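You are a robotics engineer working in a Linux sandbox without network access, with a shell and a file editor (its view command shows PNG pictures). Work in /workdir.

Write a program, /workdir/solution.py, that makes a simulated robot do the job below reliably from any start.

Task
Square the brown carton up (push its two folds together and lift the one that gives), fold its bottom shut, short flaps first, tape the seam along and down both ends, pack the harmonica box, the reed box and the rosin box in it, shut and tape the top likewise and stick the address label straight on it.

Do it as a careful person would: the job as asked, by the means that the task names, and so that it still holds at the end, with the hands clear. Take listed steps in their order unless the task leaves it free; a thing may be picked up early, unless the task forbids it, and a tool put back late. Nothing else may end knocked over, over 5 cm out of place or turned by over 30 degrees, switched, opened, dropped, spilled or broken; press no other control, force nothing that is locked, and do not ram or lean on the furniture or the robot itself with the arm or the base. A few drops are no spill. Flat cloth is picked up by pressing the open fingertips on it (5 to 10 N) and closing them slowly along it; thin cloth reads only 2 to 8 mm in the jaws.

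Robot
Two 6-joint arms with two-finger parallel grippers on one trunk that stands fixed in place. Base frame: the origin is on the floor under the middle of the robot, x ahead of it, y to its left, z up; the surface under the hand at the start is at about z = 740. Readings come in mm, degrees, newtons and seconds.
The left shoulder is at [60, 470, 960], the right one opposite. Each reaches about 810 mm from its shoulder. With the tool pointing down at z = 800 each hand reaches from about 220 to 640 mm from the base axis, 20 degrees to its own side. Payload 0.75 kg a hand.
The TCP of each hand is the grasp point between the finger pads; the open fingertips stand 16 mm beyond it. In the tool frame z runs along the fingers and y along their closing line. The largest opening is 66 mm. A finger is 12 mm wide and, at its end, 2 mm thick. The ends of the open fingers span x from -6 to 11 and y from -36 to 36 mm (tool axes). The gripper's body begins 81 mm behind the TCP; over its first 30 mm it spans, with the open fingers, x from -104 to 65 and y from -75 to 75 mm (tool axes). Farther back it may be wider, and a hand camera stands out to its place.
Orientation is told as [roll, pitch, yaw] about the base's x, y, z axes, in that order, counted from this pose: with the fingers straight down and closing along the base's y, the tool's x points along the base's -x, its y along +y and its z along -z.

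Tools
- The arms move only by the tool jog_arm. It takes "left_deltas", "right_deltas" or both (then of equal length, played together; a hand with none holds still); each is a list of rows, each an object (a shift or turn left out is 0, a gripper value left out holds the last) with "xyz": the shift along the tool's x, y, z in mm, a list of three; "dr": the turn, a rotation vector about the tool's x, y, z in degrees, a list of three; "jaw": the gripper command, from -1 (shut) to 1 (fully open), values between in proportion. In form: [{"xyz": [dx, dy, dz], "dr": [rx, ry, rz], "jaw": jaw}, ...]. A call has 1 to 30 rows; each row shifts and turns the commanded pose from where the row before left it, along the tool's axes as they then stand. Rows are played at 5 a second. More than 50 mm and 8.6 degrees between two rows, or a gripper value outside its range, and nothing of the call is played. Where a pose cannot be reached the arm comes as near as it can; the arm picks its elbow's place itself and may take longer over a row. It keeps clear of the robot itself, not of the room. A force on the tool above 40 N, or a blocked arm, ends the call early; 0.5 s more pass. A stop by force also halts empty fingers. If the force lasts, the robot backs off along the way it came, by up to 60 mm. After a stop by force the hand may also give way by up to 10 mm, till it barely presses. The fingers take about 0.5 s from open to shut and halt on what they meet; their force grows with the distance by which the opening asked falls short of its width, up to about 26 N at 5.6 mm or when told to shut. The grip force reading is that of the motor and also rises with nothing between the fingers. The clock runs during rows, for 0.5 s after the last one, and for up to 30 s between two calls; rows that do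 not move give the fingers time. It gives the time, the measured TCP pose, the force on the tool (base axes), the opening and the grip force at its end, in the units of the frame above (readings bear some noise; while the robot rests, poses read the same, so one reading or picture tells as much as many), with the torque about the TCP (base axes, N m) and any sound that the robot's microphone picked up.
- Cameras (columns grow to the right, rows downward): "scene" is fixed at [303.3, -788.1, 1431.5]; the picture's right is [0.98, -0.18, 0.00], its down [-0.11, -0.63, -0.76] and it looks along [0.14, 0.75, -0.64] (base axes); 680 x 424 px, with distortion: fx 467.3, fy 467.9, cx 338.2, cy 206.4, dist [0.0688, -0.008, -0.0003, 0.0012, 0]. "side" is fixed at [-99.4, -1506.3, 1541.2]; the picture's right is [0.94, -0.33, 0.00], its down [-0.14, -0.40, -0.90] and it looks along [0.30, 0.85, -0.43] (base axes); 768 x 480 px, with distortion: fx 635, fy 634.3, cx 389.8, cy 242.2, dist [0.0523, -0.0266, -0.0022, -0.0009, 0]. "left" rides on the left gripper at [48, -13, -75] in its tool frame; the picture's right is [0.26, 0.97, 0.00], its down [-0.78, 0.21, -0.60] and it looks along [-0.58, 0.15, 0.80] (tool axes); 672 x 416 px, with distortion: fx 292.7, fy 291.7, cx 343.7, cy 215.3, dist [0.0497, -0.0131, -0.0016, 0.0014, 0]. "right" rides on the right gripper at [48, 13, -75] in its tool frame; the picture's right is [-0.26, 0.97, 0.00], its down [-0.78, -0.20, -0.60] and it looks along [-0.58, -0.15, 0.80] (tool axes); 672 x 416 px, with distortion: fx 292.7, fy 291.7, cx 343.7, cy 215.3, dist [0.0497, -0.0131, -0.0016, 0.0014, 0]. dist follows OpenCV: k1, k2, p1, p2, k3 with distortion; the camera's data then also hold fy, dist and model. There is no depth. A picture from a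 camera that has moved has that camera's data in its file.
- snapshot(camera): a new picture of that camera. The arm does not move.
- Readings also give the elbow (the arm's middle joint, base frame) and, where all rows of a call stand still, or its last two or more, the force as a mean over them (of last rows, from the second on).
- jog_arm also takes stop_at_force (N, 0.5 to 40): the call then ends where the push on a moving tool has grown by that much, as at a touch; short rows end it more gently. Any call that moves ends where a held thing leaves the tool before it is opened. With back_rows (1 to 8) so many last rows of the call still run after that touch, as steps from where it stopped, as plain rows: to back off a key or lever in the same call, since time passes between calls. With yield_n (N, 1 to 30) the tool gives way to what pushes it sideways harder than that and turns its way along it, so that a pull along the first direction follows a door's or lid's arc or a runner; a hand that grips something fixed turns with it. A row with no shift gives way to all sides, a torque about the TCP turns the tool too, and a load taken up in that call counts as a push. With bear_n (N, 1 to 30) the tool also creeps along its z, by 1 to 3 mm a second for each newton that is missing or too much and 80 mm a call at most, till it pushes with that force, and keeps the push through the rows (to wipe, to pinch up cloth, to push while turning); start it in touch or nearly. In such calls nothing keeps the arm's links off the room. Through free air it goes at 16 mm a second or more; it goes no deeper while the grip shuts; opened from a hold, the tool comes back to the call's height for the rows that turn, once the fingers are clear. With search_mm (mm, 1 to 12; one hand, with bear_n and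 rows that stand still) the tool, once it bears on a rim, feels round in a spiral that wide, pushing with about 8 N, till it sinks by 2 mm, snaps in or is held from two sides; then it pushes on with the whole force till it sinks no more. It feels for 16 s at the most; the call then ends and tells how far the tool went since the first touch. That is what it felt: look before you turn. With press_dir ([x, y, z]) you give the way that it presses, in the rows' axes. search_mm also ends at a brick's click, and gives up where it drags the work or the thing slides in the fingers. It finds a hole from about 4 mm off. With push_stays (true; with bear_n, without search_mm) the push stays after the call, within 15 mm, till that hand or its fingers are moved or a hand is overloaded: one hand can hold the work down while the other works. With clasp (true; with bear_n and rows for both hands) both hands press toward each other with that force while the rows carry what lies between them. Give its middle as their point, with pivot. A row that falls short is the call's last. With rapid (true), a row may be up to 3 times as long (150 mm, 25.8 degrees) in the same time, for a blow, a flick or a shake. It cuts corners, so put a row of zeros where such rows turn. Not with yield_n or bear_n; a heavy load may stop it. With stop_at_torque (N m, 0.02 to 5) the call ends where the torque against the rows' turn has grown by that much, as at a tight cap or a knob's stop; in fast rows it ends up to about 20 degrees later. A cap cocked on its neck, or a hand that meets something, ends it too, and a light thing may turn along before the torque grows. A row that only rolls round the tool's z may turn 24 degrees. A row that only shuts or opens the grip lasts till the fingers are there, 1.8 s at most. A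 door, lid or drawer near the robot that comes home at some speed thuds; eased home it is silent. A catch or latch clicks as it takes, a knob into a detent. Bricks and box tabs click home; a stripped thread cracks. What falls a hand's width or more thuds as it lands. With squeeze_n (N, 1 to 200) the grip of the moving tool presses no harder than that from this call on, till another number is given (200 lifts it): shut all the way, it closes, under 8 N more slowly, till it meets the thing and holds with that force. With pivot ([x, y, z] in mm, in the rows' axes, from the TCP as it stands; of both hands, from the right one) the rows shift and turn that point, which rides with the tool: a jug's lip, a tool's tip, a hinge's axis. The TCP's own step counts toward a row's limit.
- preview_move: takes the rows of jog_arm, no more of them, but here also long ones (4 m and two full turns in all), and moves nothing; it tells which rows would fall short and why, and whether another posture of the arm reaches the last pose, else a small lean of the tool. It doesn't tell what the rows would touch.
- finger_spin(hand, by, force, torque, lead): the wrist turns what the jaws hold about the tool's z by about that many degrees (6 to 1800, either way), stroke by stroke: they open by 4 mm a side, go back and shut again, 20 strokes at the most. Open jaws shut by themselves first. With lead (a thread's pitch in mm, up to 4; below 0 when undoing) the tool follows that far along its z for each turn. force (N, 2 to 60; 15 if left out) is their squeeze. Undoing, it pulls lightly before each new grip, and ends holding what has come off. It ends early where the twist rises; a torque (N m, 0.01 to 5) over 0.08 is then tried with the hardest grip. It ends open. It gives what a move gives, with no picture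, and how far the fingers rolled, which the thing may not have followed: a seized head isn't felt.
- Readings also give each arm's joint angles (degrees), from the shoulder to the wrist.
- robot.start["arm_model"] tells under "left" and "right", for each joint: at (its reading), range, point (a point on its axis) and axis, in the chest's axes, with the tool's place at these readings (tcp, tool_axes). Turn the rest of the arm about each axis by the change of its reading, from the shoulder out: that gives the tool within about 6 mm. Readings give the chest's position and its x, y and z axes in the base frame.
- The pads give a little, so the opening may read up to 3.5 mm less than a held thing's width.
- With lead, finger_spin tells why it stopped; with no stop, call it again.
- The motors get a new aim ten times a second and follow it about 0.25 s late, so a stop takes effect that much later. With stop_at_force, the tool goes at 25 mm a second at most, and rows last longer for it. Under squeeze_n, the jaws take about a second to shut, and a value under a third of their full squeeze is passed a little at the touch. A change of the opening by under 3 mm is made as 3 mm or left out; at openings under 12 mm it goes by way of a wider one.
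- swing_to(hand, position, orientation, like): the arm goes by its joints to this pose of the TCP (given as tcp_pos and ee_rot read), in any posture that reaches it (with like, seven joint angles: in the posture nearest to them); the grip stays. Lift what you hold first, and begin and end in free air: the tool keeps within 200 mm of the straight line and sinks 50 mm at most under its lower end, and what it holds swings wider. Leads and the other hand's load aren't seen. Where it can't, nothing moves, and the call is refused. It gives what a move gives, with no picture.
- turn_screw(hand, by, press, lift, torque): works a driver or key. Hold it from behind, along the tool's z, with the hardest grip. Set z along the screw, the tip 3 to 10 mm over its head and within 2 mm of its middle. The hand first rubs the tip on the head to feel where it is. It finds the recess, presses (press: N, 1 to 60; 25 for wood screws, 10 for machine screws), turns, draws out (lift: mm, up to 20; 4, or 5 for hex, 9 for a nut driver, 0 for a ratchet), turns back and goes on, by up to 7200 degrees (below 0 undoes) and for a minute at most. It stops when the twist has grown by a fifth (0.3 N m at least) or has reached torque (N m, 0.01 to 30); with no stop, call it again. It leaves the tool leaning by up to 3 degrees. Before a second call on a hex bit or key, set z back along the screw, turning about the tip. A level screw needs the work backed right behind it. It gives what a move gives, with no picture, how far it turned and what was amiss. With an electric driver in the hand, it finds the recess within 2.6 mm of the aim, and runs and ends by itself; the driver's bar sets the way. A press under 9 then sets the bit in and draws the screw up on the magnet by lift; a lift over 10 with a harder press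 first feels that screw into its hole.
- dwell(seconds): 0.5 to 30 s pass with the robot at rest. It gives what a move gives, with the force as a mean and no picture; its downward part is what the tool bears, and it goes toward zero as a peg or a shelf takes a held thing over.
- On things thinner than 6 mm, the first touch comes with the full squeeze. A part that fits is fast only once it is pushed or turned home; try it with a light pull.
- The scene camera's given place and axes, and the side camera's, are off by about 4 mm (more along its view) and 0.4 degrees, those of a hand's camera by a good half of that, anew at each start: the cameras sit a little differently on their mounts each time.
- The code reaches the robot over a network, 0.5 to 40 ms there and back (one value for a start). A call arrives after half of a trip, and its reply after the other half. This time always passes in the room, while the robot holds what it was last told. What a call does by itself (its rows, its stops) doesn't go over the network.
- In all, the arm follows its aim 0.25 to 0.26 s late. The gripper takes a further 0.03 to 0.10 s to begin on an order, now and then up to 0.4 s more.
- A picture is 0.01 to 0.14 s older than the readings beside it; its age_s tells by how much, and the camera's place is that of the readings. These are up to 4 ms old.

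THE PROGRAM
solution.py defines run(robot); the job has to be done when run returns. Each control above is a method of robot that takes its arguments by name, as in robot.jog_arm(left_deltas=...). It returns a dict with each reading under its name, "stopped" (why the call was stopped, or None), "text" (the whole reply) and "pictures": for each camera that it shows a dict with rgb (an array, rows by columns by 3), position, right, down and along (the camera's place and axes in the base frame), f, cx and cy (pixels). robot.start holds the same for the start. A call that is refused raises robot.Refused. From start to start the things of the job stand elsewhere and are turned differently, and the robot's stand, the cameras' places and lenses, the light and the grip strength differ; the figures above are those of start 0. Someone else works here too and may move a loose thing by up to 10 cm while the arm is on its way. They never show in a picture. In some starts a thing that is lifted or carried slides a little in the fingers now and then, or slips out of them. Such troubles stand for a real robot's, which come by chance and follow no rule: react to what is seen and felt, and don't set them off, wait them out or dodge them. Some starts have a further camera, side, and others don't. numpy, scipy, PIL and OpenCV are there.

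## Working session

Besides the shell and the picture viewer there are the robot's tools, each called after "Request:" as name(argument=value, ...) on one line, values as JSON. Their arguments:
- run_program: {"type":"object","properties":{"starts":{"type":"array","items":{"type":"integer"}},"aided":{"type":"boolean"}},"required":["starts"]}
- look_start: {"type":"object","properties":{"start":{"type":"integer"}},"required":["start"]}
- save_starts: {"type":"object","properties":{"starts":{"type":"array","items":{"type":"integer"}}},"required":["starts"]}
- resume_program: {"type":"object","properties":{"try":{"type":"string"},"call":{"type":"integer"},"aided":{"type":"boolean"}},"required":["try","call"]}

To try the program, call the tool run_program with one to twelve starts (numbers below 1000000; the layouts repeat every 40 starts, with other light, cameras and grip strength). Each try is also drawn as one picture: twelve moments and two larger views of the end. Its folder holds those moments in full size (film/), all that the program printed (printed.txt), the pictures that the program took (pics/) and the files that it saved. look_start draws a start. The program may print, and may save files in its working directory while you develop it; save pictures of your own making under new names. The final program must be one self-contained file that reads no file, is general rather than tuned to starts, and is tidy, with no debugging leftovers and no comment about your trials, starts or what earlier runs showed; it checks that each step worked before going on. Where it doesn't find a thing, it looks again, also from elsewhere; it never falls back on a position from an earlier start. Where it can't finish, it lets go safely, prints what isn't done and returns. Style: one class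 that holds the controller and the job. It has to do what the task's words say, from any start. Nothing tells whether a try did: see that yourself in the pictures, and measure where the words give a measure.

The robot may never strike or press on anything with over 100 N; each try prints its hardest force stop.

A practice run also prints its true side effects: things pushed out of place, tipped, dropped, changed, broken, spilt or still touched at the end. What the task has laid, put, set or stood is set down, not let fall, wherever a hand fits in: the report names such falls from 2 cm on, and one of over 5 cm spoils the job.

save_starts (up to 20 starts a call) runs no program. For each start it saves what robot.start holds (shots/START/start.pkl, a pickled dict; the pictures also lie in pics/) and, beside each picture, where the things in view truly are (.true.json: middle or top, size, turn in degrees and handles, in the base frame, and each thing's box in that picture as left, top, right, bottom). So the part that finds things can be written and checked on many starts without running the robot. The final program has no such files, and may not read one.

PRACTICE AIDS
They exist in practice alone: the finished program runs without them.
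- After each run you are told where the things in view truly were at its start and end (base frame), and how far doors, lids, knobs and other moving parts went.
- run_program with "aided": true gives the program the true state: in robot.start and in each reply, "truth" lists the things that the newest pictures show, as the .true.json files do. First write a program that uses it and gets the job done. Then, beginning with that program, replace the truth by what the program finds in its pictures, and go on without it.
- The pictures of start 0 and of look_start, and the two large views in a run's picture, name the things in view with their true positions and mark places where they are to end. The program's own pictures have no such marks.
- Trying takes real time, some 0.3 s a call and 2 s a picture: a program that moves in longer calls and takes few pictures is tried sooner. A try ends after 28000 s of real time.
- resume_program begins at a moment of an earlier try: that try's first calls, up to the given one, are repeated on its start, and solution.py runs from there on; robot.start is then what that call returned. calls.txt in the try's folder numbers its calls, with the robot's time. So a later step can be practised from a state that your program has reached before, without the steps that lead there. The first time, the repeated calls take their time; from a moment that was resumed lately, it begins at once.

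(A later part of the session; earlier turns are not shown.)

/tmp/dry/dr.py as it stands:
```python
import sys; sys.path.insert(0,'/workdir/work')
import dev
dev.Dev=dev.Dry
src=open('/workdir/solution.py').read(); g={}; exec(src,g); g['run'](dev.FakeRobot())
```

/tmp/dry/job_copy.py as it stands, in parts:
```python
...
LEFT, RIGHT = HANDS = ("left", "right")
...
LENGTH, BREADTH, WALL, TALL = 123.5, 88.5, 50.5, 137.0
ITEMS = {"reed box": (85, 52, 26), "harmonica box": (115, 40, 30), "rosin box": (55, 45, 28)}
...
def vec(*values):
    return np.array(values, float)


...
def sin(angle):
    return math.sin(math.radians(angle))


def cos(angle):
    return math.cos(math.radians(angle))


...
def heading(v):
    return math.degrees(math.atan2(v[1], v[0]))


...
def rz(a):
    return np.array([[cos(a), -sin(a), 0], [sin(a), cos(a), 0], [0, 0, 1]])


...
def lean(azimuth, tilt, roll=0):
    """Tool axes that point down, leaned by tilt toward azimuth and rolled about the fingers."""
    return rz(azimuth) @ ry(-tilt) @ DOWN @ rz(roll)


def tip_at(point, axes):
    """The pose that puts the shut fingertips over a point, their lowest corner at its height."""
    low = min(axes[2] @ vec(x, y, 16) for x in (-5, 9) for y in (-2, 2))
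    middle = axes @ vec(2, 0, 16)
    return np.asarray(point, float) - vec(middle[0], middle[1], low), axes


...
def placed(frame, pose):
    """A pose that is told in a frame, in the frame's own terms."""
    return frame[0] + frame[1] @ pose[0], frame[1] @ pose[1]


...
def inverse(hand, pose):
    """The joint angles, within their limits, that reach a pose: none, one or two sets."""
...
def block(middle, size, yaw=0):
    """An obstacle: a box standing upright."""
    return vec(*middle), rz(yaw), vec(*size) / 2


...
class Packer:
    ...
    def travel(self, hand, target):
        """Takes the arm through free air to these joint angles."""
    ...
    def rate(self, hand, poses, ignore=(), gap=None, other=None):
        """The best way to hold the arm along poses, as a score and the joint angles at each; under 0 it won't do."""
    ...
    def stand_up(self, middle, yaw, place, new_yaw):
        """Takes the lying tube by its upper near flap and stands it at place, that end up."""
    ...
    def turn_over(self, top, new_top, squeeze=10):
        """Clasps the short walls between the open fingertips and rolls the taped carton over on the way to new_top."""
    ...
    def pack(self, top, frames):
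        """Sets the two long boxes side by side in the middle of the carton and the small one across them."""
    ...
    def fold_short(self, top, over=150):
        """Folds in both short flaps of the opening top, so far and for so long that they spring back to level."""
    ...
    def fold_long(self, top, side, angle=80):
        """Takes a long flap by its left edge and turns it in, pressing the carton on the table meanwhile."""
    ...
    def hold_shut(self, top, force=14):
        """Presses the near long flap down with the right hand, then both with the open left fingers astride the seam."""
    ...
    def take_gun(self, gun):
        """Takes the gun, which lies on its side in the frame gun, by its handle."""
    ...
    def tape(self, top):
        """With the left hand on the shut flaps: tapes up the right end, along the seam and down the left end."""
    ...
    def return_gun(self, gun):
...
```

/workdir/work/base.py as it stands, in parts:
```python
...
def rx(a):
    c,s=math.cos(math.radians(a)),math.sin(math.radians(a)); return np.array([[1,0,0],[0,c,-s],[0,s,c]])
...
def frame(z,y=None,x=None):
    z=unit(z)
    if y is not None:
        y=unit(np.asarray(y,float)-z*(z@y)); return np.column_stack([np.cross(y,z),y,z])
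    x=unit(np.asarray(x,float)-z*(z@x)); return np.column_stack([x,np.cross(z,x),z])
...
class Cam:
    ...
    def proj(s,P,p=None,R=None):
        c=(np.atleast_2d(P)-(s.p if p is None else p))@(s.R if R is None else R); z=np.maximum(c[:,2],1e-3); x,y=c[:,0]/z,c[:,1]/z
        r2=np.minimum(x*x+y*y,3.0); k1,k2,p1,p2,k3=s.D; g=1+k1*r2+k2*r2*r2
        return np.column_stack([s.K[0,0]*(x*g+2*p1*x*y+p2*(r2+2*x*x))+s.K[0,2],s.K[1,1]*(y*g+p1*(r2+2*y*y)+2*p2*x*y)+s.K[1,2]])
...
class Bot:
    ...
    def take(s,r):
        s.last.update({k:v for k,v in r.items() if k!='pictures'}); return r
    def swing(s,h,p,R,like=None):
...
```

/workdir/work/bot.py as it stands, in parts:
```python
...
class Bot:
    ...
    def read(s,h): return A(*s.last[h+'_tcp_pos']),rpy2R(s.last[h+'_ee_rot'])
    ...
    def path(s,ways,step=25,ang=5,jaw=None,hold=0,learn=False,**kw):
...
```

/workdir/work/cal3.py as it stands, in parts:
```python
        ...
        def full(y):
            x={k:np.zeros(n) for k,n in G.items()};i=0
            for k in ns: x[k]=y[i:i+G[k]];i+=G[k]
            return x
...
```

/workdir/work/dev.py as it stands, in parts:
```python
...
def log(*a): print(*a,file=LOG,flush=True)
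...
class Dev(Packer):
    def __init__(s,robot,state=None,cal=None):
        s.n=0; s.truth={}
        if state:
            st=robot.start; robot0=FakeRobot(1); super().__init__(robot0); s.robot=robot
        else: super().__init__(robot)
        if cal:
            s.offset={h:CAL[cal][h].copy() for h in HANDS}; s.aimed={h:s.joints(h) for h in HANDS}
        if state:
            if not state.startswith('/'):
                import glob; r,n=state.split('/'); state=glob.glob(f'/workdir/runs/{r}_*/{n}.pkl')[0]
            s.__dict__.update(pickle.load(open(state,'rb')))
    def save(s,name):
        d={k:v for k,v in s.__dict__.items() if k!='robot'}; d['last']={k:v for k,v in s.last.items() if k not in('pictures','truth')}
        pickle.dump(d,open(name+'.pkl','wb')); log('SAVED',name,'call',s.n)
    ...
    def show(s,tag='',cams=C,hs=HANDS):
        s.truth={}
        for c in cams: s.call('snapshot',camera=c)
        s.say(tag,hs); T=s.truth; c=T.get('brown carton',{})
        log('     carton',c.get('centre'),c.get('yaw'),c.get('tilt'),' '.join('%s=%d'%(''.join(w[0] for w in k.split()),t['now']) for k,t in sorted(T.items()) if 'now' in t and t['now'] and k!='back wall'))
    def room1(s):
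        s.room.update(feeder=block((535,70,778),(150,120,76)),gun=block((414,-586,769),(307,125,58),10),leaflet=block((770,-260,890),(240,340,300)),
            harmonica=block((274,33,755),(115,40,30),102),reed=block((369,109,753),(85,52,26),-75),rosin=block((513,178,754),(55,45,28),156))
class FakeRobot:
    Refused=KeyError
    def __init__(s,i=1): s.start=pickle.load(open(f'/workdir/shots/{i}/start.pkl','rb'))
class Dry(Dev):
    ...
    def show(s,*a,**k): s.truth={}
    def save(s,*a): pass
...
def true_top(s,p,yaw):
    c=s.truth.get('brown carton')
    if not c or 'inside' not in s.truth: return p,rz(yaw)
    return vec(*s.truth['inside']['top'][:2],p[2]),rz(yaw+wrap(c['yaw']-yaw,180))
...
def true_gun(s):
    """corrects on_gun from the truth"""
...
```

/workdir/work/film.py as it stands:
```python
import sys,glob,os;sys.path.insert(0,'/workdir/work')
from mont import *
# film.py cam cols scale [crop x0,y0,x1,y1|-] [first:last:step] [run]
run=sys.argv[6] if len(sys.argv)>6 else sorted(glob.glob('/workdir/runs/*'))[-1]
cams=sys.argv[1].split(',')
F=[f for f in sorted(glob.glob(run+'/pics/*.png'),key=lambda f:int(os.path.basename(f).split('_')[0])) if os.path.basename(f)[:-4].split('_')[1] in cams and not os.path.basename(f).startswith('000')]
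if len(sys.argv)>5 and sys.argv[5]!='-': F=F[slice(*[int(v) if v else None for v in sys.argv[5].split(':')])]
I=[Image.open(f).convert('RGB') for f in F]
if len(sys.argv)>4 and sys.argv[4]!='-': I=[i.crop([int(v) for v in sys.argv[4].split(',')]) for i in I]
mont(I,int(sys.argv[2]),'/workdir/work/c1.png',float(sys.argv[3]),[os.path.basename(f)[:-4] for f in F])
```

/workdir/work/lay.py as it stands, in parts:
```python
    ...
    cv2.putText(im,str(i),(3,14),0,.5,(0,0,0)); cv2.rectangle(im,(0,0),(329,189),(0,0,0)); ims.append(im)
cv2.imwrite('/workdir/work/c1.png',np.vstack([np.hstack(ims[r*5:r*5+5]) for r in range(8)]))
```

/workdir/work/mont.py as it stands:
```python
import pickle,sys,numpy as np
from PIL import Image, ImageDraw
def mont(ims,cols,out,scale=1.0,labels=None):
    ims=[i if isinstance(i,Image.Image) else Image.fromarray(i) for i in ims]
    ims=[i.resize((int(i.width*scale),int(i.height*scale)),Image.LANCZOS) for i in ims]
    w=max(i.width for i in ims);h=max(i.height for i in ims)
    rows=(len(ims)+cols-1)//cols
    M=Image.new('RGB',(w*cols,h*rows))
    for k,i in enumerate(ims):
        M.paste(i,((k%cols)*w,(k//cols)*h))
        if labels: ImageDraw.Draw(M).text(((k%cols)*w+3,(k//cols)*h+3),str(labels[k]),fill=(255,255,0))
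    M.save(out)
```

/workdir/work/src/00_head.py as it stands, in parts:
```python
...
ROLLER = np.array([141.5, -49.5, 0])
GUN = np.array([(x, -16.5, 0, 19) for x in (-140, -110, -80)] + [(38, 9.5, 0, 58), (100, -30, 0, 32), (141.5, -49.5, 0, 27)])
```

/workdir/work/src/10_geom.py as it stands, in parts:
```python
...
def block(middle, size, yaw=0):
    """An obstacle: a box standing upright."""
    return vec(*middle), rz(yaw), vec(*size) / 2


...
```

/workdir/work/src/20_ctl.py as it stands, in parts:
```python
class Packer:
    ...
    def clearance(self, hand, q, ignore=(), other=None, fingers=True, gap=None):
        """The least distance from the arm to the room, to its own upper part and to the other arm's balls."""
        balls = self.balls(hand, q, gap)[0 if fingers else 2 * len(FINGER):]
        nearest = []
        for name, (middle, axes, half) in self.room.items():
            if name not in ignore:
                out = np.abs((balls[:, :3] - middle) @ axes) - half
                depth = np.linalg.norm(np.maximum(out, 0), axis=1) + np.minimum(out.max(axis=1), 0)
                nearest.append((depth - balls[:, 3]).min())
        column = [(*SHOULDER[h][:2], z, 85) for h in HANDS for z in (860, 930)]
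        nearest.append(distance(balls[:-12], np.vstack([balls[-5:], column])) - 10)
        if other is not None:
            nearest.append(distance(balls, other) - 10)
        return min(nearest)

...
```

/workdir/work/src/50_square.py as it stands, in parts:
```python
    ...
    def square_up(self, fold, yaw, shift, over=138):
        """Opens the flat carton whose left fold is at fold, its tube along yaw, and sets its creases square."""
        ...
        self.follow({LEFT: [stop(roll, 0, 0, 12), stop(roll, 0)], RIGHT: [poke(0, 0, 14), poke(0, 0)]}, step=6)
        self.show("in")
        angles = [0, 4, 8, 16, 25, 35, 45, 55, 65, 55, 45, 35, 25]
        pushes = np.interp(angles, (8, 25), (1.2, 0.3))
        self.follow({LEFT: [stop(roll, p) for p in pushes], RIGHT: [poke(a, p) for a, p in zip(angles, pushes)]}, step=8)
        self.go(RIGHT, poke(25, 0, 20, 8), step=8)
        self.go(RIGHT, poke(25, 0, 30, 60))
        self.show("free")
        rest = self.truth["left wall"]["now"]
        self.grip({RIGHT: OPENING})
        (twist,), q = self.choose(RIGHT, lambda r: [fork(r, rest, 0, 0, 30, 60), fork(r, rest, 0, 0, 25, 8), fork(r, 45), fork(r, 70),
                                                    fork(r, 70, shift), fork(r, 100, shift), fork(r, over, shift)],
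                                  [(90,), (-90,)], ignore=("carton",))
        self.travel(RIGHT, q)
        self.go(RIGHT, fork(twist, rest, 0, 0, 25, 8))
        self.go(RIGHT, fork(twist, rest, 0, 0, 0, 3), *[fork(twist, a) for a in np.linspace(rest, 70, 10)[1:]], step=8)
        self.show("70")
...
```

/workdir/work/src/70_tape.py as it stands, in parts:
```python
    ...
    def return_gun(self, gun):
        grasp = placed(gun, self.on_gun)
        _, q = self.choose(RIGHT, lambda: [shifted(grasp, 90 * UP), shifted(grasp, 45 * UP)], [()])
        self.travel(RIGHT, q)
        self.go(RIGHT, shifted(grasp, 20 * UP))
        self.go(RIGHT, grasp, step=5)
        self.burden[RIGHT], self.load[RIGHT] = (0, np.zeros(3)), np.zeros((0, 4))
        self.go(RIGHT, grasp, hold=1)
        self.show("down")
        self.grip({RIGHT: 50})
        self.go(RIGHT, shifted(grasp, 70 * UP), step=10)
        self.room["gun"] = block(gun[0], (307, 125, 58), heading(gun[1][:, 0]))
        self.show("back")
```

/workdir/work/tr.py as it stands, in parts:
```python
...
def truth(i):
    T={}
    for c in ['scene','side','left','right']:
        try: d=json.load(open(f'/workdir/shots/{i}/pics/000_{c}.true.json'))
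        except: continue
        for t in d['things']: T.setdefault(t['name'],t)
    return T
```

```bash
cd /workdir; cat > solution.py <<'E'
import sys; sys.path.insert(0,'/workdir/work')
from dev import *
GUNF=(vec(414,-586,769),rz(10))
def tt(b,top):
    top=b.true_top(top[0],heading(top[1][:,0])); log('TOP',top[0],round(heading(top[1][:,0]))); return top
def room(b,top,h): b.room['carton']=block((*top[0][:2],(740+top[0][2]+h)/2),(247,177,top[0][2]+h-740),heading(top[1][:,0]))
def park(b): b.travel(RIGHT,inverse(RIGHT,(vec(380,-520,1020),lean(0,20,0)))[0])
def run(robot):
    b=Dev(robot,'048/s1')
    b.square_up((390,-45),0,45)
    c=b.truth.get('brown carton',{'centre':(397,-272),'yaw':-89})
    b.room['carton']=block((397,-266,828),(276,260,178))
    b.travel(RIGHT,inverse(RIGHT,(vec(400,-600,1050),lean(0,10)))[0])
    b.stand_up(vec(c['centre'][0],c['centre'][1]+6),c['yaw'],vec(384,-148),-50)
    b.save('s3')
    top=tt(b,(vec(378,-144,927),rz(-50))); room(b,top,86)
    b.fold_short(top); park(b)
    for side in (1,-1):
        top=tt(b,top); b.fold_long(top,side)
    b.save('s5')
    top=tt(b,top); room(b,top,70)
    b.hold_shut(top)
    top=tt(b,top); room(b,top,3)
    b.take_gun(GUNF)
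    b.show('gun'); b.true_gun()
    b.save('s6')
    b.tape(top)
    b.return_gun(GUNF); log(b.truth.get('blue tape gun'))
    b.save('s9')
    top=tt(b,top); room(b,top,3)
    new=(vec(330,-80,842.5),rz(-80))
    b.turn_over(top,new)
    b.save('s11')
    top=tt(b,new); room(b,top,86); park(b)
    b.F['rosin box']=(vec(513,178,754),rz(156))
    b.pack(top,b.F)
    b.save('s12')
E
sed -i 's/rest = self.truth\["left wall"\]\["now"\]/rest = 14/' work/src/50_square.py
cd /tmp/dry; sed -i "s/^import dev/import dev/" dr.py; time python3 dr.py
```

```text
   left chooses (90,) score 12
   right chooses () score -31
()
[ 386. -478.  798.] 299 [(array([ -25.,   21.,  132.,   62.,   47., -142.]), 12), (array([ -25.,   21.,  132., -118.,  -47.,   38.]), 12)]
[ 386. -464.  758.] 298 [(array([ -22.,   29.,  132.,   71.,   43., -152.]), -28), (array([ -22.,   29.,  132., -109.,  -43.,   28.]), -28)]
[ 387. -442.  843.] 308 [(array([ -19.,   15.,  130.,   56.,   54., -135.]), 54), (array([ -19.,   15.,  130., -124.,  -54.,   45.]), 54)]
[ 388. -367.  912.] 320 [(array([  -7.,    4.,  128.,   55.,   60., -121.]), 80), (array([  -7.,    4.,  128., -125.,  -60.,   59.]), 80)]Traceback (most recent call last):
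  File "/tmp/dry/dr.py", line 4, in <module>
    src=open('/workdir/solution.py').read(); g={}; exec(src,g); g['run'](dev.FakeRobot())
                                                                ~~~~~~~~^^^^^^^^^^^^^^^^^
  File "<string>", line 10, in run
  File "/tmp/dry/job_copy.py", line 549, in square_up
    _, q = self.choose(RIGHT, lambda: [poke(0, 0, 14, 40), poke(0, 0), poke(30, 0), poke(65, 0)], [()], ignore=("carton",))
           ~~~~~~~~~~~^^^^^^^^^^^^^^^^^^^^^^^^^^^^^^^^^^^^^^^^^^^^^^^^^^^^^^^^^^^^^^^^^^^^^^^^^^^^^^^^^^^^^^^^^^^^^^^^^^^^^
  File "/workdir/work/dev.py", line 67, in _choose
    try: return Packer.choose(s,hand,way,options,**k)
                ~~~~~~~~~~~~~^^^^^^^^^^^^^^^^^^^^^^^^
  File "/tmp/dry/job_copy.py", line 479, in choose
    raise RuntimeError(f"the {hand} hand has no room or reach for the next move")
RuntimeError: the right hand has no room or reach for the next move

real	0m0.596s
user	0m0.553s
sys	0m0.077s
```

```bash
cd /workdir; python3 - <<'E'
import re
p='work/src/10_geom.py'; s=open(p).read()
s=s.replace('''    """An obstacle: a box standing upright."""
    return vec(*middle), rz(yaw), vec(*size) / 2
''','''    """An obstacle, which is a list of upright boxes."""
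    return [(vec(*middle), rz(yaw), vec(*size) / 2)]


def blocks(frame, *boxes):
    """An obstacle made of boxes (middle, size) that are told in a frame."""
    return [(frame[0] + frame[1] @ middle, frame[1], vec(*size) / 2) for middle, size in boxes]
''')
open(p,'w').write(s)
p='work/src/20_ctl.py'; s=open(p).read()
s=s.replace('''        for name, (middle, axes, half) in self.room.items():
            if name not in ignore:
''','''        for name, boxes in self.room.items():
            for middle, axes, half in () if name in ignore else boxes:
''')
open(p,'w').write(s)
p='work/src/00_head.py'; s=open(p).read()
s=s.replace('''(141.5, -49.5, 0, 27)])
''','''(141.5, -49.5, 0, 27)])
GUN_BOXES = (((-84, -16.5, -7), (138, 24, 44)), ((38, 9.5, 0), (104, 104, 54)), ((118, -28, 0), (72, 68, 58)))
''')
open(p,'w').write(s)
p='work/src/70_tape.py'; s=open(p).read()
s=s.replace('block(gun[0], (307, 125, 58), heading(gun[1][:, 0]))','blocks(gun, *GUN_BOXES)')
open(p,'w').write(s)
p='work/dev.py'; s=open(p).read()
s=s.replace("gun=block((414,-586,769),(307,125,58),10)","gun=blocks((vec(414,-586,769),rz(10)),*GUN_BOXES)")
s=s.replace("s.__dict__.update(pickle.load(open(state,'rb')))","s.__dict__.update(pickle.load(open(state,'rb')))\n            s.room={k:[v] if isinstance(v,tuple) else v for k,v in s.room.items()}")
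open(p,'w').write(s)
E
sed -i "s/    b.square_up((390,-45),0,45)/    b.room['gun']=blocks(GUNF,*GUN_BOXES); b.square_up((390,-45),0,45)/" solution.py
cd /tmp/dry; time python3 dr.py
```

```text
   left chooses (90,) score 12
   right chooses () score 4
   right chooses (90,) score 29
   left chooses (-70, 40, 0) score 16
   both choose (180,) (0,) score 7
   left chooses (85, 0) score 24
   left chooses (85, 0) score 28
   both choose (35, 0) (25, 0) score 25
   right chooses () score 12
   right chooses () score 14
   left chooses (-45, 60, 180) score 28
   right chooses () score 11
   both choose (1, 0) (1, 180) score 6
   reed box [-0.4  0.  -0.9] score 6Traceback (most recent call last):
  File "/tmp/dry/dr.py", line 4, in <module>
    src=open('/workdir/solution.py').read(); g={}; exec(src,g); g['run'](dev.FakeRobot())
                                                                ~~~~~~~~^^^^^^^^^^^^^^^^^
  File "<string>", line 36, in run
  File "/tmp/dry/job_copy.py", line 747, in pack
    self.carry(LEFT, name, frames[name], routes)
    ~~~~~~~~~~^^^^^^^^^^^^^^^^^^^^^^^^^^^^^^^^^^
  File "/tmp/dry/job_copy.py", line 710, in carry
    raise RuntimeError(f"the {hand} hand finds no way to move the {name}")
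RuntimeError: the left hand finds no way to move the harmonica box

real	0m4.269s
user	0m4.356s
sys	0m0.056s
```

```bash
cd /workdir; cat work/rect.py work/base.py | head -70; cat > /tmp/dry/q1.py <<'E'
import sys; sys.path.insert(0,'/workdir/work')
from dev import *
b=Dry(FakeRobot(),'048/s1'); b.quiet=True
b.aimed[RIGHT]=inverse(RIGHT,(vec(380,-520,1020),lean(0,20,0)))[0]
del b.room['carton']; del b.room['feeder']
def sc(top):
    for k, (x, y) in enumerate(((1, 0), (-1, 0), (0, 1), (0, -1))):
        b.room[f"side {k}"] = block(placed(top, (vec(x * LENGTH, y * BREADTH, -8) - 2 * vec(x, y, 0), np.eye(3)))[0],(4 + 243 * abs(y), 4 + 173 * abs(x), 188), heading(top[1][:, 0]))
    out=[]
    for name, side, level in (("reed box", 1, 0), ("harmonica box", -1, 0), ("rosin box", 0, 29)):
        _, width, height = size=ITEMS[name]
        rest = level - 95 + width / 2 * sin(15 * abs(side)) + height / 2 * cos(15 * side)
        steps = [(0, 135, 0), (0, 20, 0), (0, -40 + level, 0), (28, -48 + level, 15), (28, rest, 15)]
        route=[placed(top, (vec(0, y * side, z), rx(roll * side) )) for y, z, roll in steps]
        out.append(max((round(b.rate(LEFT,[placed(p,tip_at((0,0,8-height/2),lean(0,t,r))) for p in route],gap=width+10)[0]),t,r) for t in (0,12,-12,22,-22,30) for r in (0,180)))
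    return out
for yaw in (-50,-65,-80,-90):
    for p in ((330,-80),(330,-50),(330,-20),(360,-50),(360,-20),(360,10)):
        print(yaw,p,sc((vec(*p,842.5),rz(yaw))))
E
cd /tmp/dry; python3 q1.py
```

```text
from bot import *
from mont import mont
def rect(c,o,u,v,xr,yr,s=2,grid=20):
    X,Y=np.meshgrid(np.arange(xr[0],xr[1],1/s),np.arange(yr[1],yr[0],-1/s)); P=A(*o)+X.reshape(-1,1)*A(*u)+Y.reshape(-1,1)*A(*v)
    uv=c.proj(P).reshape(*X.shape,2).astype(np.float32); im=cv2.remap(c.rgb,uv[...,0],uv[...,1],cv2.INTER_CUBIC)
    im=(255*(im/255.)**.6).astype(np.uint8)
    for x in range(-(-xr[0]//grid)*grid,xr[1],grid):
        for y in range(-(-yr[0]//grid)*grid,yr[1],grid): cv2.circle(im,(int((x-xr[0])*s),int((yr[1]-y)*s)),2 if x==0 or y==0 else 1,(0,255,255),-1)
        if x%(2*grid)==0: cv2.putText(im,str(x),(int((x-xr[0])*s)-10,12),0,.4,(255,0,0))
    for y in range(-(-yr[0]//grid)*grid,yr[1],grid):
        if y%(2*grid)==0: cv2.putText(im,str(y),(0,int((yr[1]-y)*s)+4),0,.4,(255,0,0))
    return im
import math, time, pickle
import numpy as np, cv2
from scipy.spatial.transform import Rotation as Rot
from scipy.optimize import least_squares
TABLE=740.0
A=lambda *v: np.array(v,float)
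def unit(v): v=np.asarray(v,float); return v/np.linalg.norm(v)
def rx(a):
    c,s=math.cos(math.radians(a)),math.sin(math.radians(a)); return np.array([[1,0,0],[0,c,-s],[0,s,c]])
def ry(a):
    c,s=math.cos(math.radians(a)),math.sin(math.radians(a)); return np.array([[c,0,s],[0,1,0],[-s,0,c]])
def rz(a):
    c,s=math.cos(math.radians(a)),math.sin(math.radians(a)); return np.array([[c,-s,0],[s,c,0],[0,0,1]])
def rv(v): return cv2.Rodrigues(np.radians(np.asarray(v,float)))[0]
def vr(R): return np.degrees(Rot.from_matrix(R).as_rotvec())
DOWN=np.diag([-1.,1,-1])
def rpy2R(r): return rz(r[2])@ry(r[1])@rx(r[0])@DOWN
def R2rpy(R): return Rot.from_matrix(R@DOWN.T).as_euler('xyz',degrees=True)
def frame(z,y=None,x=None):
    z=unit(z)
    if y is not None:
        y=unit(np.asarray(y,float)-z*(z@y)); return np.column_stack([np.cross(y,z),y,z])
    x=unit(np.asarray(x,float)-z*(z@x)); return np.column_stack([x,np.cross(z,x),z])
SG={'left':-1,'right':1}
SH={'left':A(60,470,960),'right':A(60,-470,960)}
L1,L2,L3,OFF=305.9,300.,199.8,11.31
F2T=np.array([[0,0,1.],[0,1,0],[-1,0,0]])
LIM=np.array([[-175,175],[-104,70],[2,178],[-175,175],[-105,126],[-175,175.]])
def q6(q): return np.array([q[0],q[1],q[3],q[4],q[5],q[6]],float)
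def fk(h,q,full=False):
    s=SG[h]; R0=rz(s*q[0]); e=SH[h]+R0@ry(q[1]+OFF)@A(0,0,L1)
    R1=R0@ry(q[1]+q[2]-90); w=e+R1[:,0]*L2
    R2=R1@rx(s*q[3])@ry(q[4]); R3=R2@rx(s*q[5]); p=w+R3[:,0]*L3
    if full: return p,R3@F2T,e,w,[A(0,0,s),R0[:,1],R0[:,1],s*R1[:,0],R2[:,1],s*R2[:,0]],[SH[h],SH[h],e,w,w,w]
    return p,R3@F2T
def ik(h,p,R,near=None):
    s=SG[h]; w=p-R[:,2]*L3-SH[h]; d=np.linalg.norm(w)
    if d>L1+L2-1 or d<120: return []
    az=math.degrees(math.atan2(w[1],w[0])); r=math.hypot(w[0],w[1])
    a=math.degrees(math.atan2(r,w[2]))-math.degrees(math.acos((L1*L1+d*d-L2*L2)/(2*L1*d)))
    er,ez=L1*math.sin(math.radians(a)),L1*math.cos(math.radians(a))
    f=math.degrees(math.atan2(ez-w[2],r-er)); q2=a-OFF; q3=f+90-q2
    M=(rz(az)@ry(f)).T@R@F2T.T
    b=math.degrees(math.acos(np.clip(M[0,0],-1,1)))
    r1=math.degrees(math.atan2(M[1,0],-M[2,0])); r2=math.degrees(math.atan2(M[0,1],M[0,2]))
    wrap=lambda x:(x+180)%360-180
    out=[A(s*az,q2,q3,s*r1,b,s*r2),A(s*az,q2,q3,s*wrap(r1+180),-b,s*wrap(r2+180))]
    out=[q for q in out if np.all(q>=LIM[:,0]) and np.all(q<=LIM[:,1])]
    if near is not None: out.sort(key=lambda q:np.abs(q-near).max())
    return out
class Cam:
    def __init__(s,d):
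        s.rgb=d.get('rgb'); s.p=A(*d['position']); R=np.column_stack([d['right'],d['down'],d['along']]); u,_,v=np.linalg.svd(R); s.R=u@v
        s.K=np.array([[d['f'],0,d['cx']],[0,d.get('fy',d['f']),d['cy']],[0,0,1.]]); s.D=np.array(d.get('dist',[0]*5),float)
    def proj(s,P,p=None,R=None):
        c=(np.atleast_2d(P)-(s.p if p is None else p))@(s.R if R is None else R); z=np.maximum(c[:,2],1e-3); x,y=c[:,0]/z,c[:,1]/z
        r2=np.minimum(x*x+y*y,3.0); k1,k2,p1,p2,k3=s.D; g=1+k1*r2+k2*r2*r2
        return np.column_stack([s.K[0,0]*(x*g+2*p1*x*y+p2*(r2+2*x*x))+s.K[0,2],s.K[1,1]*(y*g+p1*(r2+2*y*y)+2*p2*x*y)+s.K[1,2]])
-50 (330, -80) [(6, 22, 0), (0, 22, 0), (11, 22, 0)]
-50 (330, -50) [(8, 12, 0), (7, 12, 0), (12, 22, 0)]
-50 (330, -20) [(8, 12, 0), (8, 12, 0), (12, 22, 0)]
-50 (360, -50) [(7, 22, 0), (0, 22, 0), (12, 22, 0)]
-50 (360, -20) [(8, 12, 0), (7, 12, 0), (12, 22, 0)]
-50 (360, 10) [(8, 12, 0), (8, 12, 0), (13, 22, 0)]
-65 (330, -80) [(6, 22, 0), (0, 22, 0), (12, 22, 0)]
-65 (330, -50) [(8, 12, 0), (7, 12, 0), (12, 22, 0)]
-65 (330, -20) [(8, 12, 0), (8, 12, 0), (13, 22, 0)]
-65 (360, -50) [(7, 22, 0), (6, 12, 0), (12, 22, 0)]
-65 (360, -20) [(8, 12, 0), (7, 12, 0), (12, 22, 0)]
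-65 (360, 10) [(8, 12, 0), (8, 12, 0), (12, 22, 0)]
-80 (330, -80) [(6, 22, 0), (0, 22, 0), (11, 22, 0)]
-80 (330, -50) [(8, 12, 0), (7, 12, 0), (12, 22, 0)]
-80 (330, -20) [(8, 12, 0), (8, 12, 0), (12, 22, 0)]
-80 (360, -50) [(6, 22, 0), (0, 22, 180), (12, 22, 0)]
-80 (360, -20) [(8, 12, 0), (7, 12, 0), (12, 22, 0)]
-80 (360, 10) [(8, 12, 0), (8, 12, 0), (12, 22, 0)]
-90 (330, -80) [(6, 22, 0), (0, 22, 0), (11, 22, 0)]
-90 (330, -50) [(7, 12, 0), (7, 12, 0), (12, 22, 0)]
-90 (330, -20) [(8, 12, 0), (7, 12, 0), (12, 12, 0)]
-90 (360, -50) [(6, 22, 0), (0, 22, 0), (11, 22, 0)]
-90 (360, -20) [(8, 12, 0), (7, 12, 0), (11, 22, 0)]
-90 (360, 10) [(8, 12, 0), (7, 12, 0), (11, 22, 0)]
```

```bash
cd /workdir; cat > work/top40.py <<'E'
import sys; sys.path.insert(0,'/workdir/work')
from base import *
ims=[]
S=4
X,Y=np.meshgrid(np.arange(900,100,-S),np.arange(560,-860,-S),indexing='ij')
P=np.column_stack([X.ravel(),Y.ravel(),np.full(X.size,740)])
for i in range(int(sys.argv[1]),int(sys.argv[2])):
    st=pickle.load(open(f'/workdir/shots/{i}/start.pkl','rb')); c=Cam(st['pictures'][sys.argv[3]]) if sys.argv[3] in st['pictures'] else Cam(st['pictures']['scene'])
    uv=c.proj(P).reshape(*X.shape,2).astype(np.float32); im=cv2.remap(c.rgb,uv[...,0],uv[...,1],cv2.INTER_LINEAR)
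    im=(255*(im/255.)**.7).astype(np.uint8)
    for x in range(200,900,100):
        for y in range(-800,600,100): cv2.circle(im,((560-y)//S,(900-x)//S),1,(0,255,255) if x==300 or y==0 else (255,255,255),-1)
    cv2.putText(im,str(i),(3,14),0,.5,(255,255,0)); ims.append(im[:,:,::-1])
cv2.imwrite('/workdir/work/c1.png',np.vstack([np.hstack(ims[r:r+5]) for r in range(0,len(ims),5)]))
E
python3 work/top40.py 0 40 scene
```

```text
(no output)
```

View /workdir/work/c1.png

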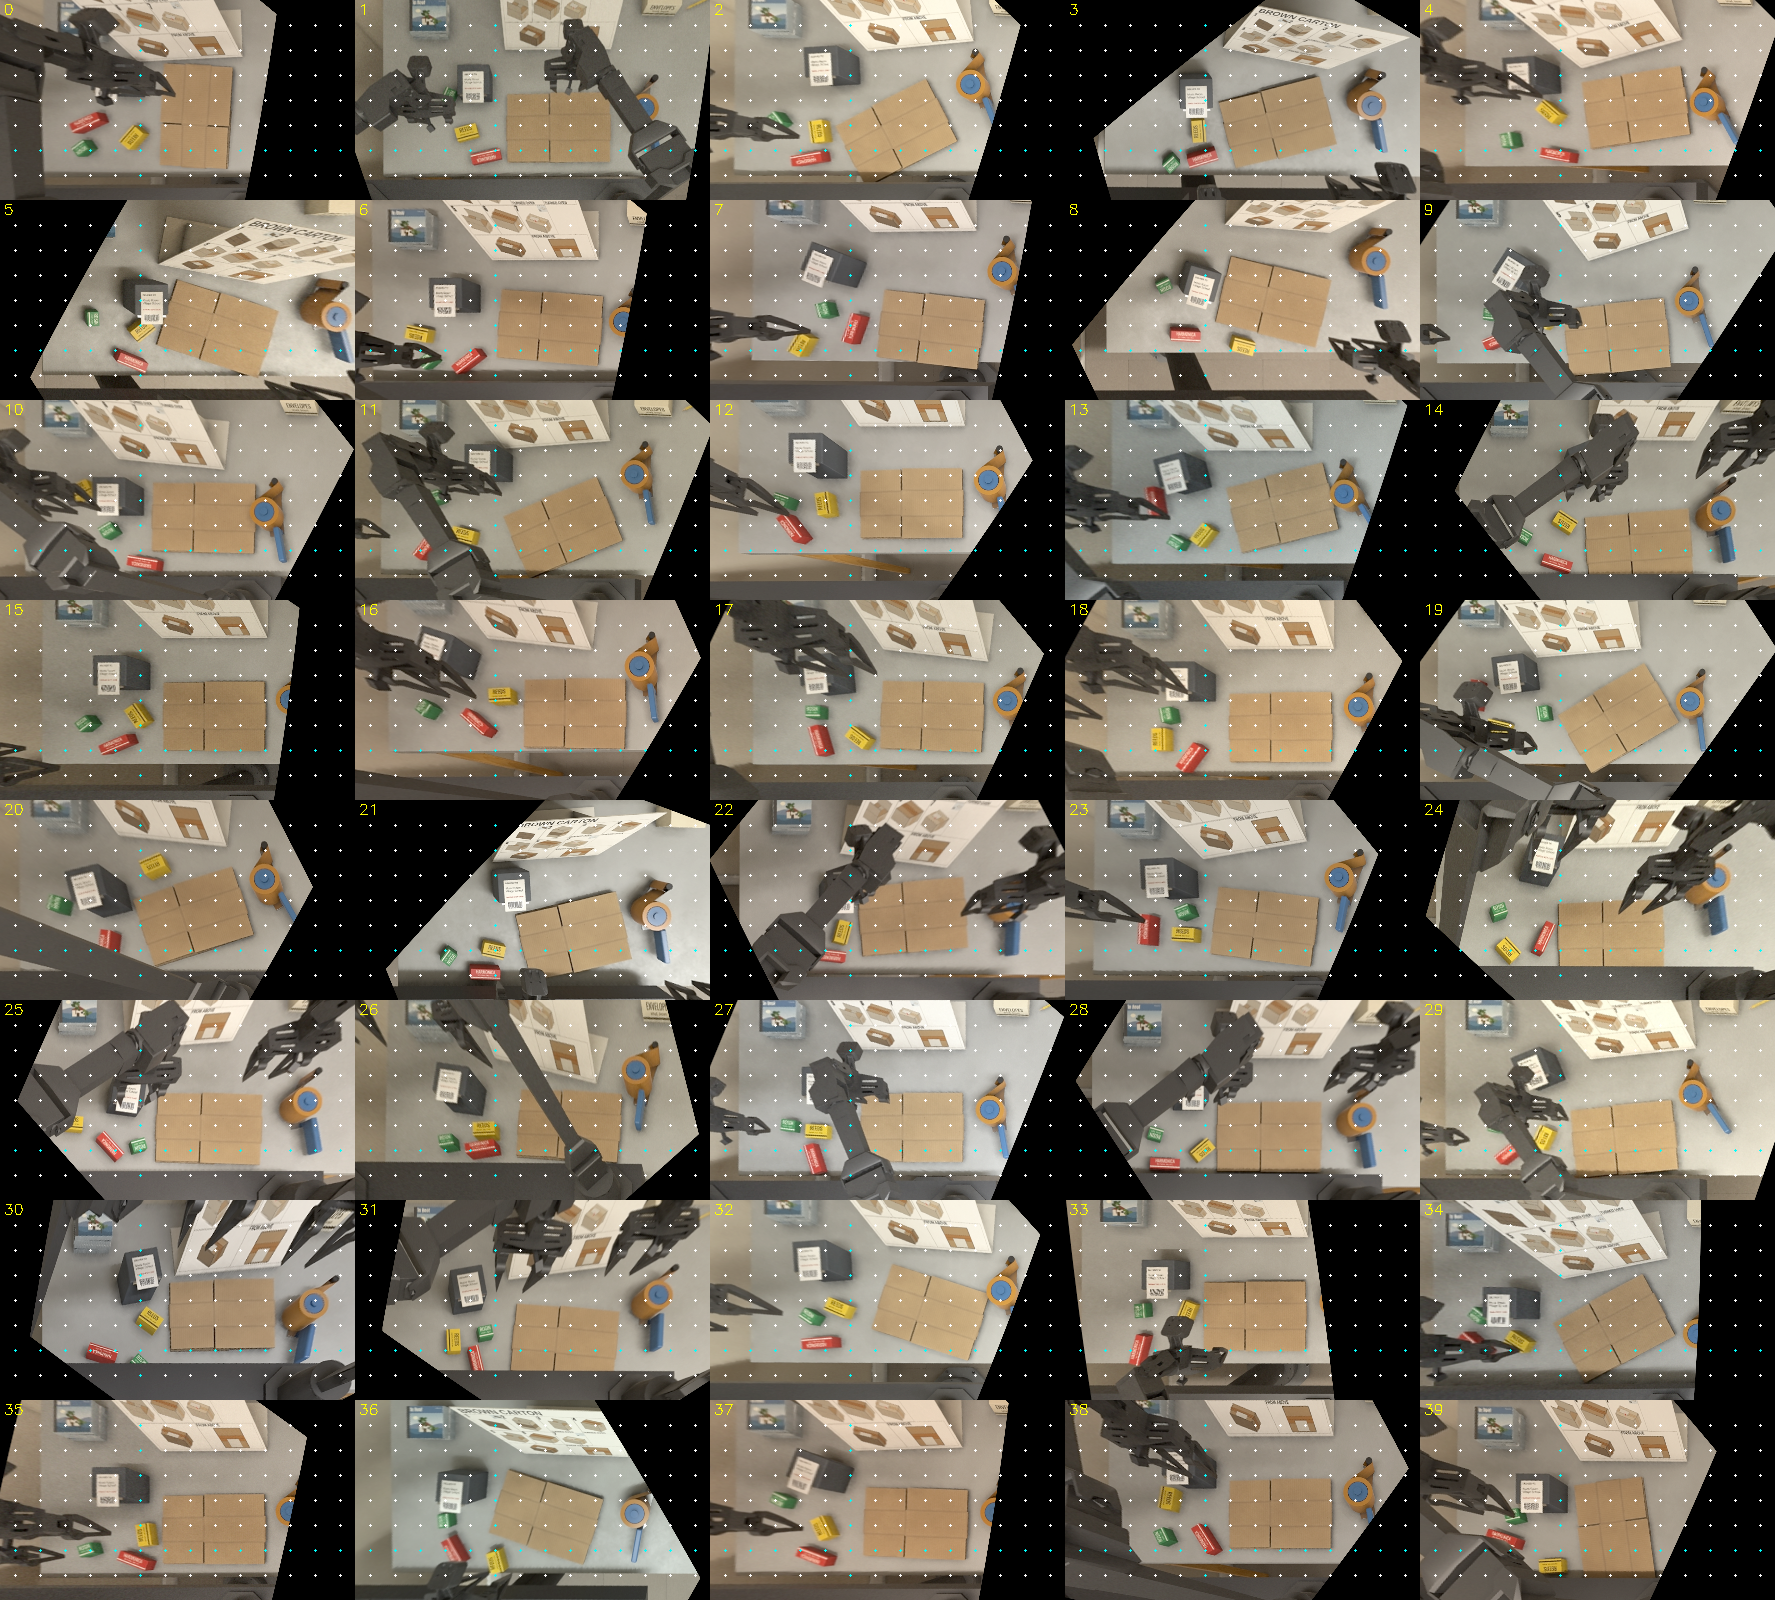

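```bash
cd /workdir; sed -i 's/new=(vec(330,-80,842.5),rz(-80))/new=(vec(335,-45,842.5),rz(-80))/' solution.py; cd /tmp/dry; python3 dr.py
```

```text
   left chooses (90,) score 12
   right chooses () score 4
   right chooses (90,) score 29
   left chooses (-70, 40, 0) score 16
   both choose (180,) (0,) score 7
   left chooses (85, 0) score 24
   left chooses (85, 0) score 28
   both choose (35, 0) (25, 0) score 25
   right chooses () score 12
   right chooses () score 14
   left chooses (-45, 60, 180) score 28
   right chooses () score 11
   both choose (1, 0) (1, 180) score 6
   reed box [-0.2  0.  -1. ] score 7
   harmonica box [-0.2  0.  -1. ] score 12
   rosin box [-0.2  0.  -1. ] score 17
```

Request:
resume_program(try="048_start1", call=37, aided=true)

```text
start 1: the program crashed; ended at 493 s after 235 calls; force stops 0; side effects: none; picture: runs/049_start1/film.png
truly, at the start (base frame, mm): brown carton middle [390.0, -165.0, 742.0], turned -90.0 degrees; harmonica box middle [274.0, 33.0, 755.0], turned 102.0 degrees; brown carton inside top [345.0, -165.0, 828.0], turned -90.0 degrees; reed box middle [369.0, 109.0, 753.0], turned -75.0 degrees; rosin box middle [513.0, 178.0, 754.0], turned 156.0 degrees; address label middle [520.0, 70.0, 815.0], turned -90.0 degrees; brown carton back wall middle [390.0, -335.0, 752.0], turned to 178.0 degrees (shut 90.0, open 0.0); brown carton back top flap middle [484.0, -335.0, 752.0], turned to 0.0 degrees (shut 90.0, open 0.0); brown carton front top flap middle [484.0, -165.0, 742.0], turned to 0.0 degrees (shut 90.0, open 0.0); brown carton left wall middle [390.0, -130.0, 749.0], turned to 2.0 degrees (shut 90.0, open 0.0); brown carton left top flap middle [480.0, -130.0, 749.0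], turned to 0.0 degrees (shut 90.0, open 0.0); brown carton back bottom flap middle [296.0, -335.0, 752.0], turned to 0.0 degrees (shut 90.0, open 0.0); brown carton front bottom flap middle [296.0, -165.0, 742.0], turned to 0.0 degrees (shut 90.0, open 0.0); brown carton left bottom flap middle [300.0, -130.0, 749.0], turned to 0.0 degrees (shut 90.0, open 0.0); label feeder middle [546.0, 70.0, 777.0], turned -90.0 degrees; blue tape gun middle [414.0, -586.0, 769.0], turned 10.0 degrees
truly, at the end (base frame, mm): brown carton middle [315.0, -194.0, 876.0], turned -49.0 degrees; harmonica box middle [365.0, 371.0, 755.0], turned -180.0 degrees; brown carton inside top [380.0, -137.0, 921.0], turned -49.0 degrees; reed box middle [368.0, 270.0, 753.0], turned 0.0 degrees; rosin box middle [513.0, 178.0, 754.0], turned 156.0 degrees; address label middle [520.0, 70.0, 815.0], turned -90.0 degrees; brown carton back bottom flap middle [414.0, -109.0, 927.0], turned to 90.3 degrees (shut 90.0, open 0.0); blue tape gun middle [416.0, -591.0, 769.0], turned 8.0 degrees; brown carton back wall middle [447.0, -81.0, 876.0], turned to 90.6 degrees (shut 90.0, open 0.0); brown carton left bottom flap middle [329.0, -79.0, 923.0], turned to 90.0 degrees (shut 90.0, open 0.0); brown carton right bottom flap middle [433.0, -196.0, 923.0], turned to 90.0 degrees (shut 90.0, open 0.0); brown carton front bottom flap middle [348.0, -166.0, 927.0], turned to 90.2 degrees (shut 90.0, open 0.0); brown carton left wall middle [301.0, -46.0, 876.0], turned to 89.4 degrees (shut 90.0, open 0.0); brown carton back top flap middle [446.0, -81.0, 783.0], turned to 0.8 degrees (shut 90.0, open 0.0); brown carton left top flap middle [301.0, -46.0, 787.0], turned to -0.0 degrees (shut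 90.0, open 0.0); label feeder middle [546.0, 70.0, 777.0], turned -90.0 degrees
truly, parts that move: brown carton back wall turns from 90 (shut) to 0 (open) degrees: 178 at the start, 45 to 178 on the way, 90.6 at the end; brown carton back top flap turns from 90 (shut) to 0 (open) degrees: 0 at the start, -0.1 to 4.3 on the way, 0.8 at the end; brown carton front top flap turns from 90 (shut) to 0 (open) degrees: 0 at the start, -1.4 to 2.4 on the way, 2 at the end; brown carton left wall turns from 90 (shut) to 0 (open) degrees: 2 at the start, 2 to 135 on the way, 89.4 at the end; brown carton left top flap turns from 90 (shut) to 0 (open) degrees: 0 at the start, 0 to 0 on the way, -0 at the end; brown carton back bottom flap turns from 90 (shut) to 0 (open) degrees: 0 at the start, -5.6 to 90.3 on the way, 90.3 at the end; brown carton front bottom flap turns from 90 (shut) to 0 (open) degrees: 0 at the start, -0.1 to 90.3 on the way, 90.2 at the end; brown carton left bottom flap turns from 90 (shut) to 0 (open) degrees: 0 at the start, 0 to 149.8 on the way, 90 at the end
Traceback (most recent call last):
  File "solution.py", line 32, in run
    b.turn_over(top,new)
    ~~~~~~~~~~~^^^^^^^^^
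  File "/workdir/runs/049_start1/job_copy.py", line 657, in turn_over
    ways = self.ready_both(way, {h: [(0,), (180,)] for h in HANDS}, [(1,), (-1,)], ignore=("carton",))
  File "/workdir/runs/049_start1/job_copy.py", line 503, in ready_both
    raise RuntimeError("the two hands have no room or reach for the next move")
RuntimeError: the two hands have no room or reach for the next move
```

```bash
cd /workdir; work/lg | grep -E "SAVED|TOP|STOP|on_gun|choose|name|SOUND|^free|^(on|half|second)" | cut -c1-170 | uniq; python3 work/film.py side 4 0.55 150,60,650,420 -12:
```

```text
   left chooses (90,) score 12
   right chooses () score 4
free #52 t=90 L p[392 -32 753] e[9.  5.3 2.7] F[-2  6  5] g0.0 R p[ 388 -479  891] e[ 0.7 -0.   1.8] F[ 0  1 -4] g0.0
   right chooses (90,) score 29
SAVED s1 call 75
free #92 t=196 L p[387 145 939] e[-0.4  3.1 -0.4] F[ 0  0 -1] g0.0 R p[ 393 -389  960] e[0.9 0.7 1.2] F[-1  1 -3] g65.7
SAVED s2 call 92
   left chooses (-70, 40, 0) score 17
free #119 t=229 L p[ 397   -5 1038] e[ 0.6 -0.7 -2.6] F[ 6 -8  1] g40.3 R p[ 399 -600 1057] e[-1.1 -0.2  6.9] F[ 2  0 -1] g65.7
SAVED s3 call 119
TOP [ 372. -146.  927.] -52
   both choose (0,) (180,) score 9
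free #137 t=288 L p[ 306  -62 1023] e[-0.3 -0.1 -4.3] F[ 3 -9  0] g0.0 R p[ 441 -233 1021] e[ 0.9 -0.7 -3.3] F[-4 -2 -2] g0.0
TOP [ 371. -144.  927.] -52
   left chooses (85, 0) score 28
free #171 t=325 L p[305  15 973] e[-0.3  1.3 -3. ] F[ 3 -6 -4] g36.3 R p[ 378 -521 1021] e[-1.5 -0.6  1.4] F[1 1 0] g0.0
TOP [ 372. -143.  927.] -51
   left chooses (85, 0) score 29
free #202 t=351 L p[232 -44 973] e[-1.1 -0.2 -3.1] F[ 1 -6 -4] g36.3 R p[ 378 -521 1022] e[-1.7 -1.   1.6] F[1 0 0] g0.0
SAVED s5 call 202
TOP [ 372. -145.  927.] -51
   both choose (35, 0) (25, 0) score 25
TOP [ 380. -137.  927.] -49
   right chooses () score 12
   on_gun [-38.  -16.4  -4.9] [-0.6 -0.7  0.4] roller moved in tool [ 3.1 -1.9 -2.7]
SAVED s6 call 233
   right chooses () score 12
on #240 t=418 L p[319 -82 945] e[  4.1 -11.8  40.1] F[ 0  0 21] g65.7 R p[ 489 -256 1051] e[  9.  -15.7   0.4] F[ 9 -3 -4] g22.1
  SOUND heard: rip, rip, rip, rip
  SOUND heard: rip
half #244 t=427 L p[320 -82 945] e[  4.2 -11.8  40. ] F[ 1  0 20] g65.7 R p[ 391 -140 1124] e[ 3.1 -1.4 14.5] F[-2 -6  0] g21.8
   left chooses (-45, 60, 180) score 30
SAVED t1 call 248
  SOUND heard: rip, rip, rip
  SOUND heard: rip
second #252 t=457 L p[417 -77 937] e[ 2.1 -8.4 36.3] F[-1  1 17] g0.0 R p[215  66 995] e[-10.1   3.5   2.2] F[-3  2 -2] g21.8
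  SOUND heard: snap
free #259 t=467 L p[437 -59 984] e[-1.2 -0.4 -7.4] F[ 0 -2 -3] g0.0 R p[ 235   37 1159] e[-1.6  1.1  1.9] F[ 0 -9 -9] g22.1
   right chooses () score 11
{'name': 'blue tape gun', 'centre': [416.0, -591.0, 769.0], 'size': [307.0, 125.0, 58.0], 'yaw': 8.0, 'tilt': 0, 'foot_top_z': [740.0, 798.0], 'handles': [[326.0, -622.0,
SAVED s9 call 271
TOP [ 380. -137.  927.] -49
```

View /workdir/work/c1.png

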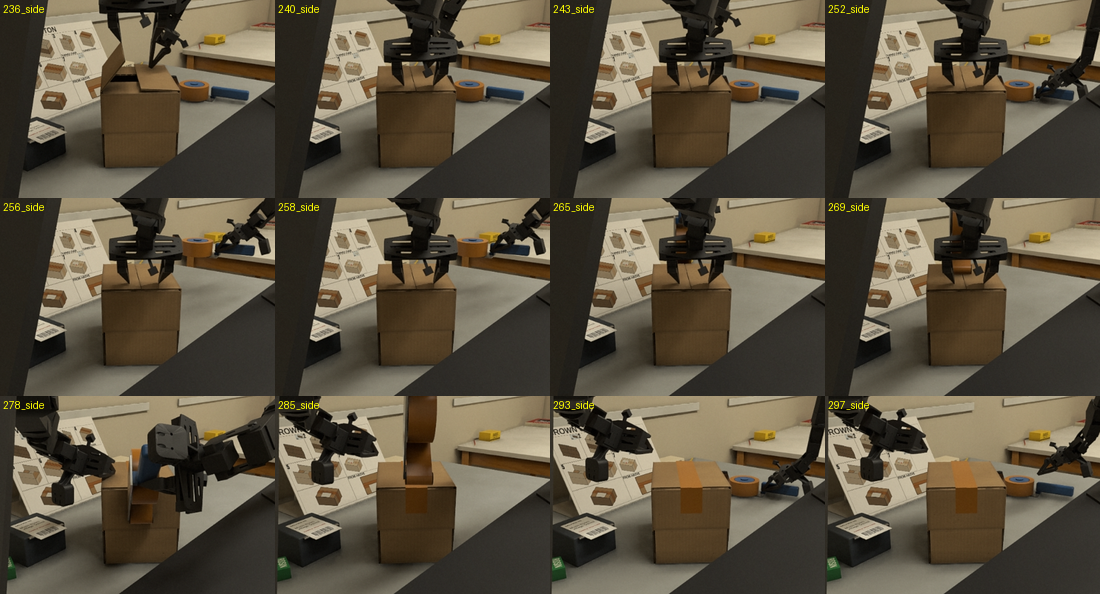

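```bash
cd /workdir; cat > /tmp/dry/q2.py <<'E'
import sys; sys.path.insert(0,'/workdir/work')
from dev import *
b=Dry(FakeRobot(),'049/s9')
top=(vec(380,-137,927),rz(-49)); new=(vec(335,-45,842.5),rz(-80))
try: b.turn_over(top,new)
except RuntimeError as e: print(e)
E
cd /tmp/dry; python3 q2.py
```

```text
left [(10, (1, 0)), (-20, (1, 180)), (-1000, (-1, 180)), (-1000, (-1, 0))]
right [(-5, (-1, 0)), (-6, (1, 180)), (-1000, (1, 0)), (-1000, (-1, 180))]
[ 491. -265.  897.] 551 [(array([   8.,   51.,   60.,   49.,  105., -126.]), 0)]
[ 474. -246.  867.] 536 [(array([  10.,   51.,   67.,   49.,  100., -129.]), 17), (array([  10.,   51.,   67., -131., -100.,   51.]), 17)]
[ 454. -216.  866.] 533 [(array([  14.,   50.,   68.,   50.,   99., -130.]), 28), (array([  14.,   50.,   68., -130.,  -99.,   50.]), 28)]
[ 455. -216.  917.] 536 [(array([  14.,   45.,   67.,   51.,  103., -125.]), 28), (array([  14.,   45.,   67., -129., -103.,   55.]), 28)]
[ 443. -210.  921.] 548 [(array([  16.,   49.,   62.,   52.,  111., -101.]), 19)]
[ 430. -206.  924.] 542 [(array([ 15.,  51.,  64.,  59., 115., -80.]), 22)]
[ 415. -203.  927.] 507 [(array([ 14.,  48.,  78.,  68., 111., -63.]), 54)]
[ 403. -195.  933.] 452 [(array([ 13.,  41.,  95.,  78., 101., -47.]), 80), (array([  13.,   41.,   95., -102., -101.,  133.]), 80)]
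[ 391. -189.  923.] 392 [(array([ 13.,  33., 111.,  86.,  87., -31.]), 80), (array([ 13.,  33., 111., -94., -87., 149.]), 80)]
[ 374. -184.  917.] 347 [(array([ 16.,  23., 121.,  89.,  72., -10.]), 80), (array([ 16.,  23., 121., -91., -72., 170.]), 80)]
[ 360. -177.  912.] 339 [(array([ 19.,  17., 123.,  83.,  62.,  19.]), 80), (array([  19.,   17.,  123.,  -97.,  -62., -161.]), 80)]
[ 347. -169.  907.] 353 [(array([ 22.,  18., 120.,  75.,  63.,  48.]), 80), (array([  22.,   18.,  120., -105.,  -63., -132.]), 80)]
[ 347. -169.  822.] 352 [(array([ 22.,  32., 120.,  83.,  60.,  33.]), 27), (array([  22.,   32.,  120.,  -97.,  -60., -147.]), 27)]
[ 347. -169.  805.] 355 [(array([ 22.,  35., 120.,  84.,  60.,  30.]), 10), (array([  22.,   35.,  120.,  -96.,  -60., -150.]), 10)]
[ 361. -191.  804.] 353 [(array([ 18.,  34., 120.,  83.,  60.,  30.]), 11), (array([  18.,   34.,  120.,  -97.,  -60., -150.]), 11)]
[ 365. -214.  844.] 346 [(array([ 14.,  27., 122.,  77.,  63.,  36.]), 51), (array([  14.,   27.,  122., -103.,  -63., -144.]), 51)]
the two hands have no room or reach for the next move
```

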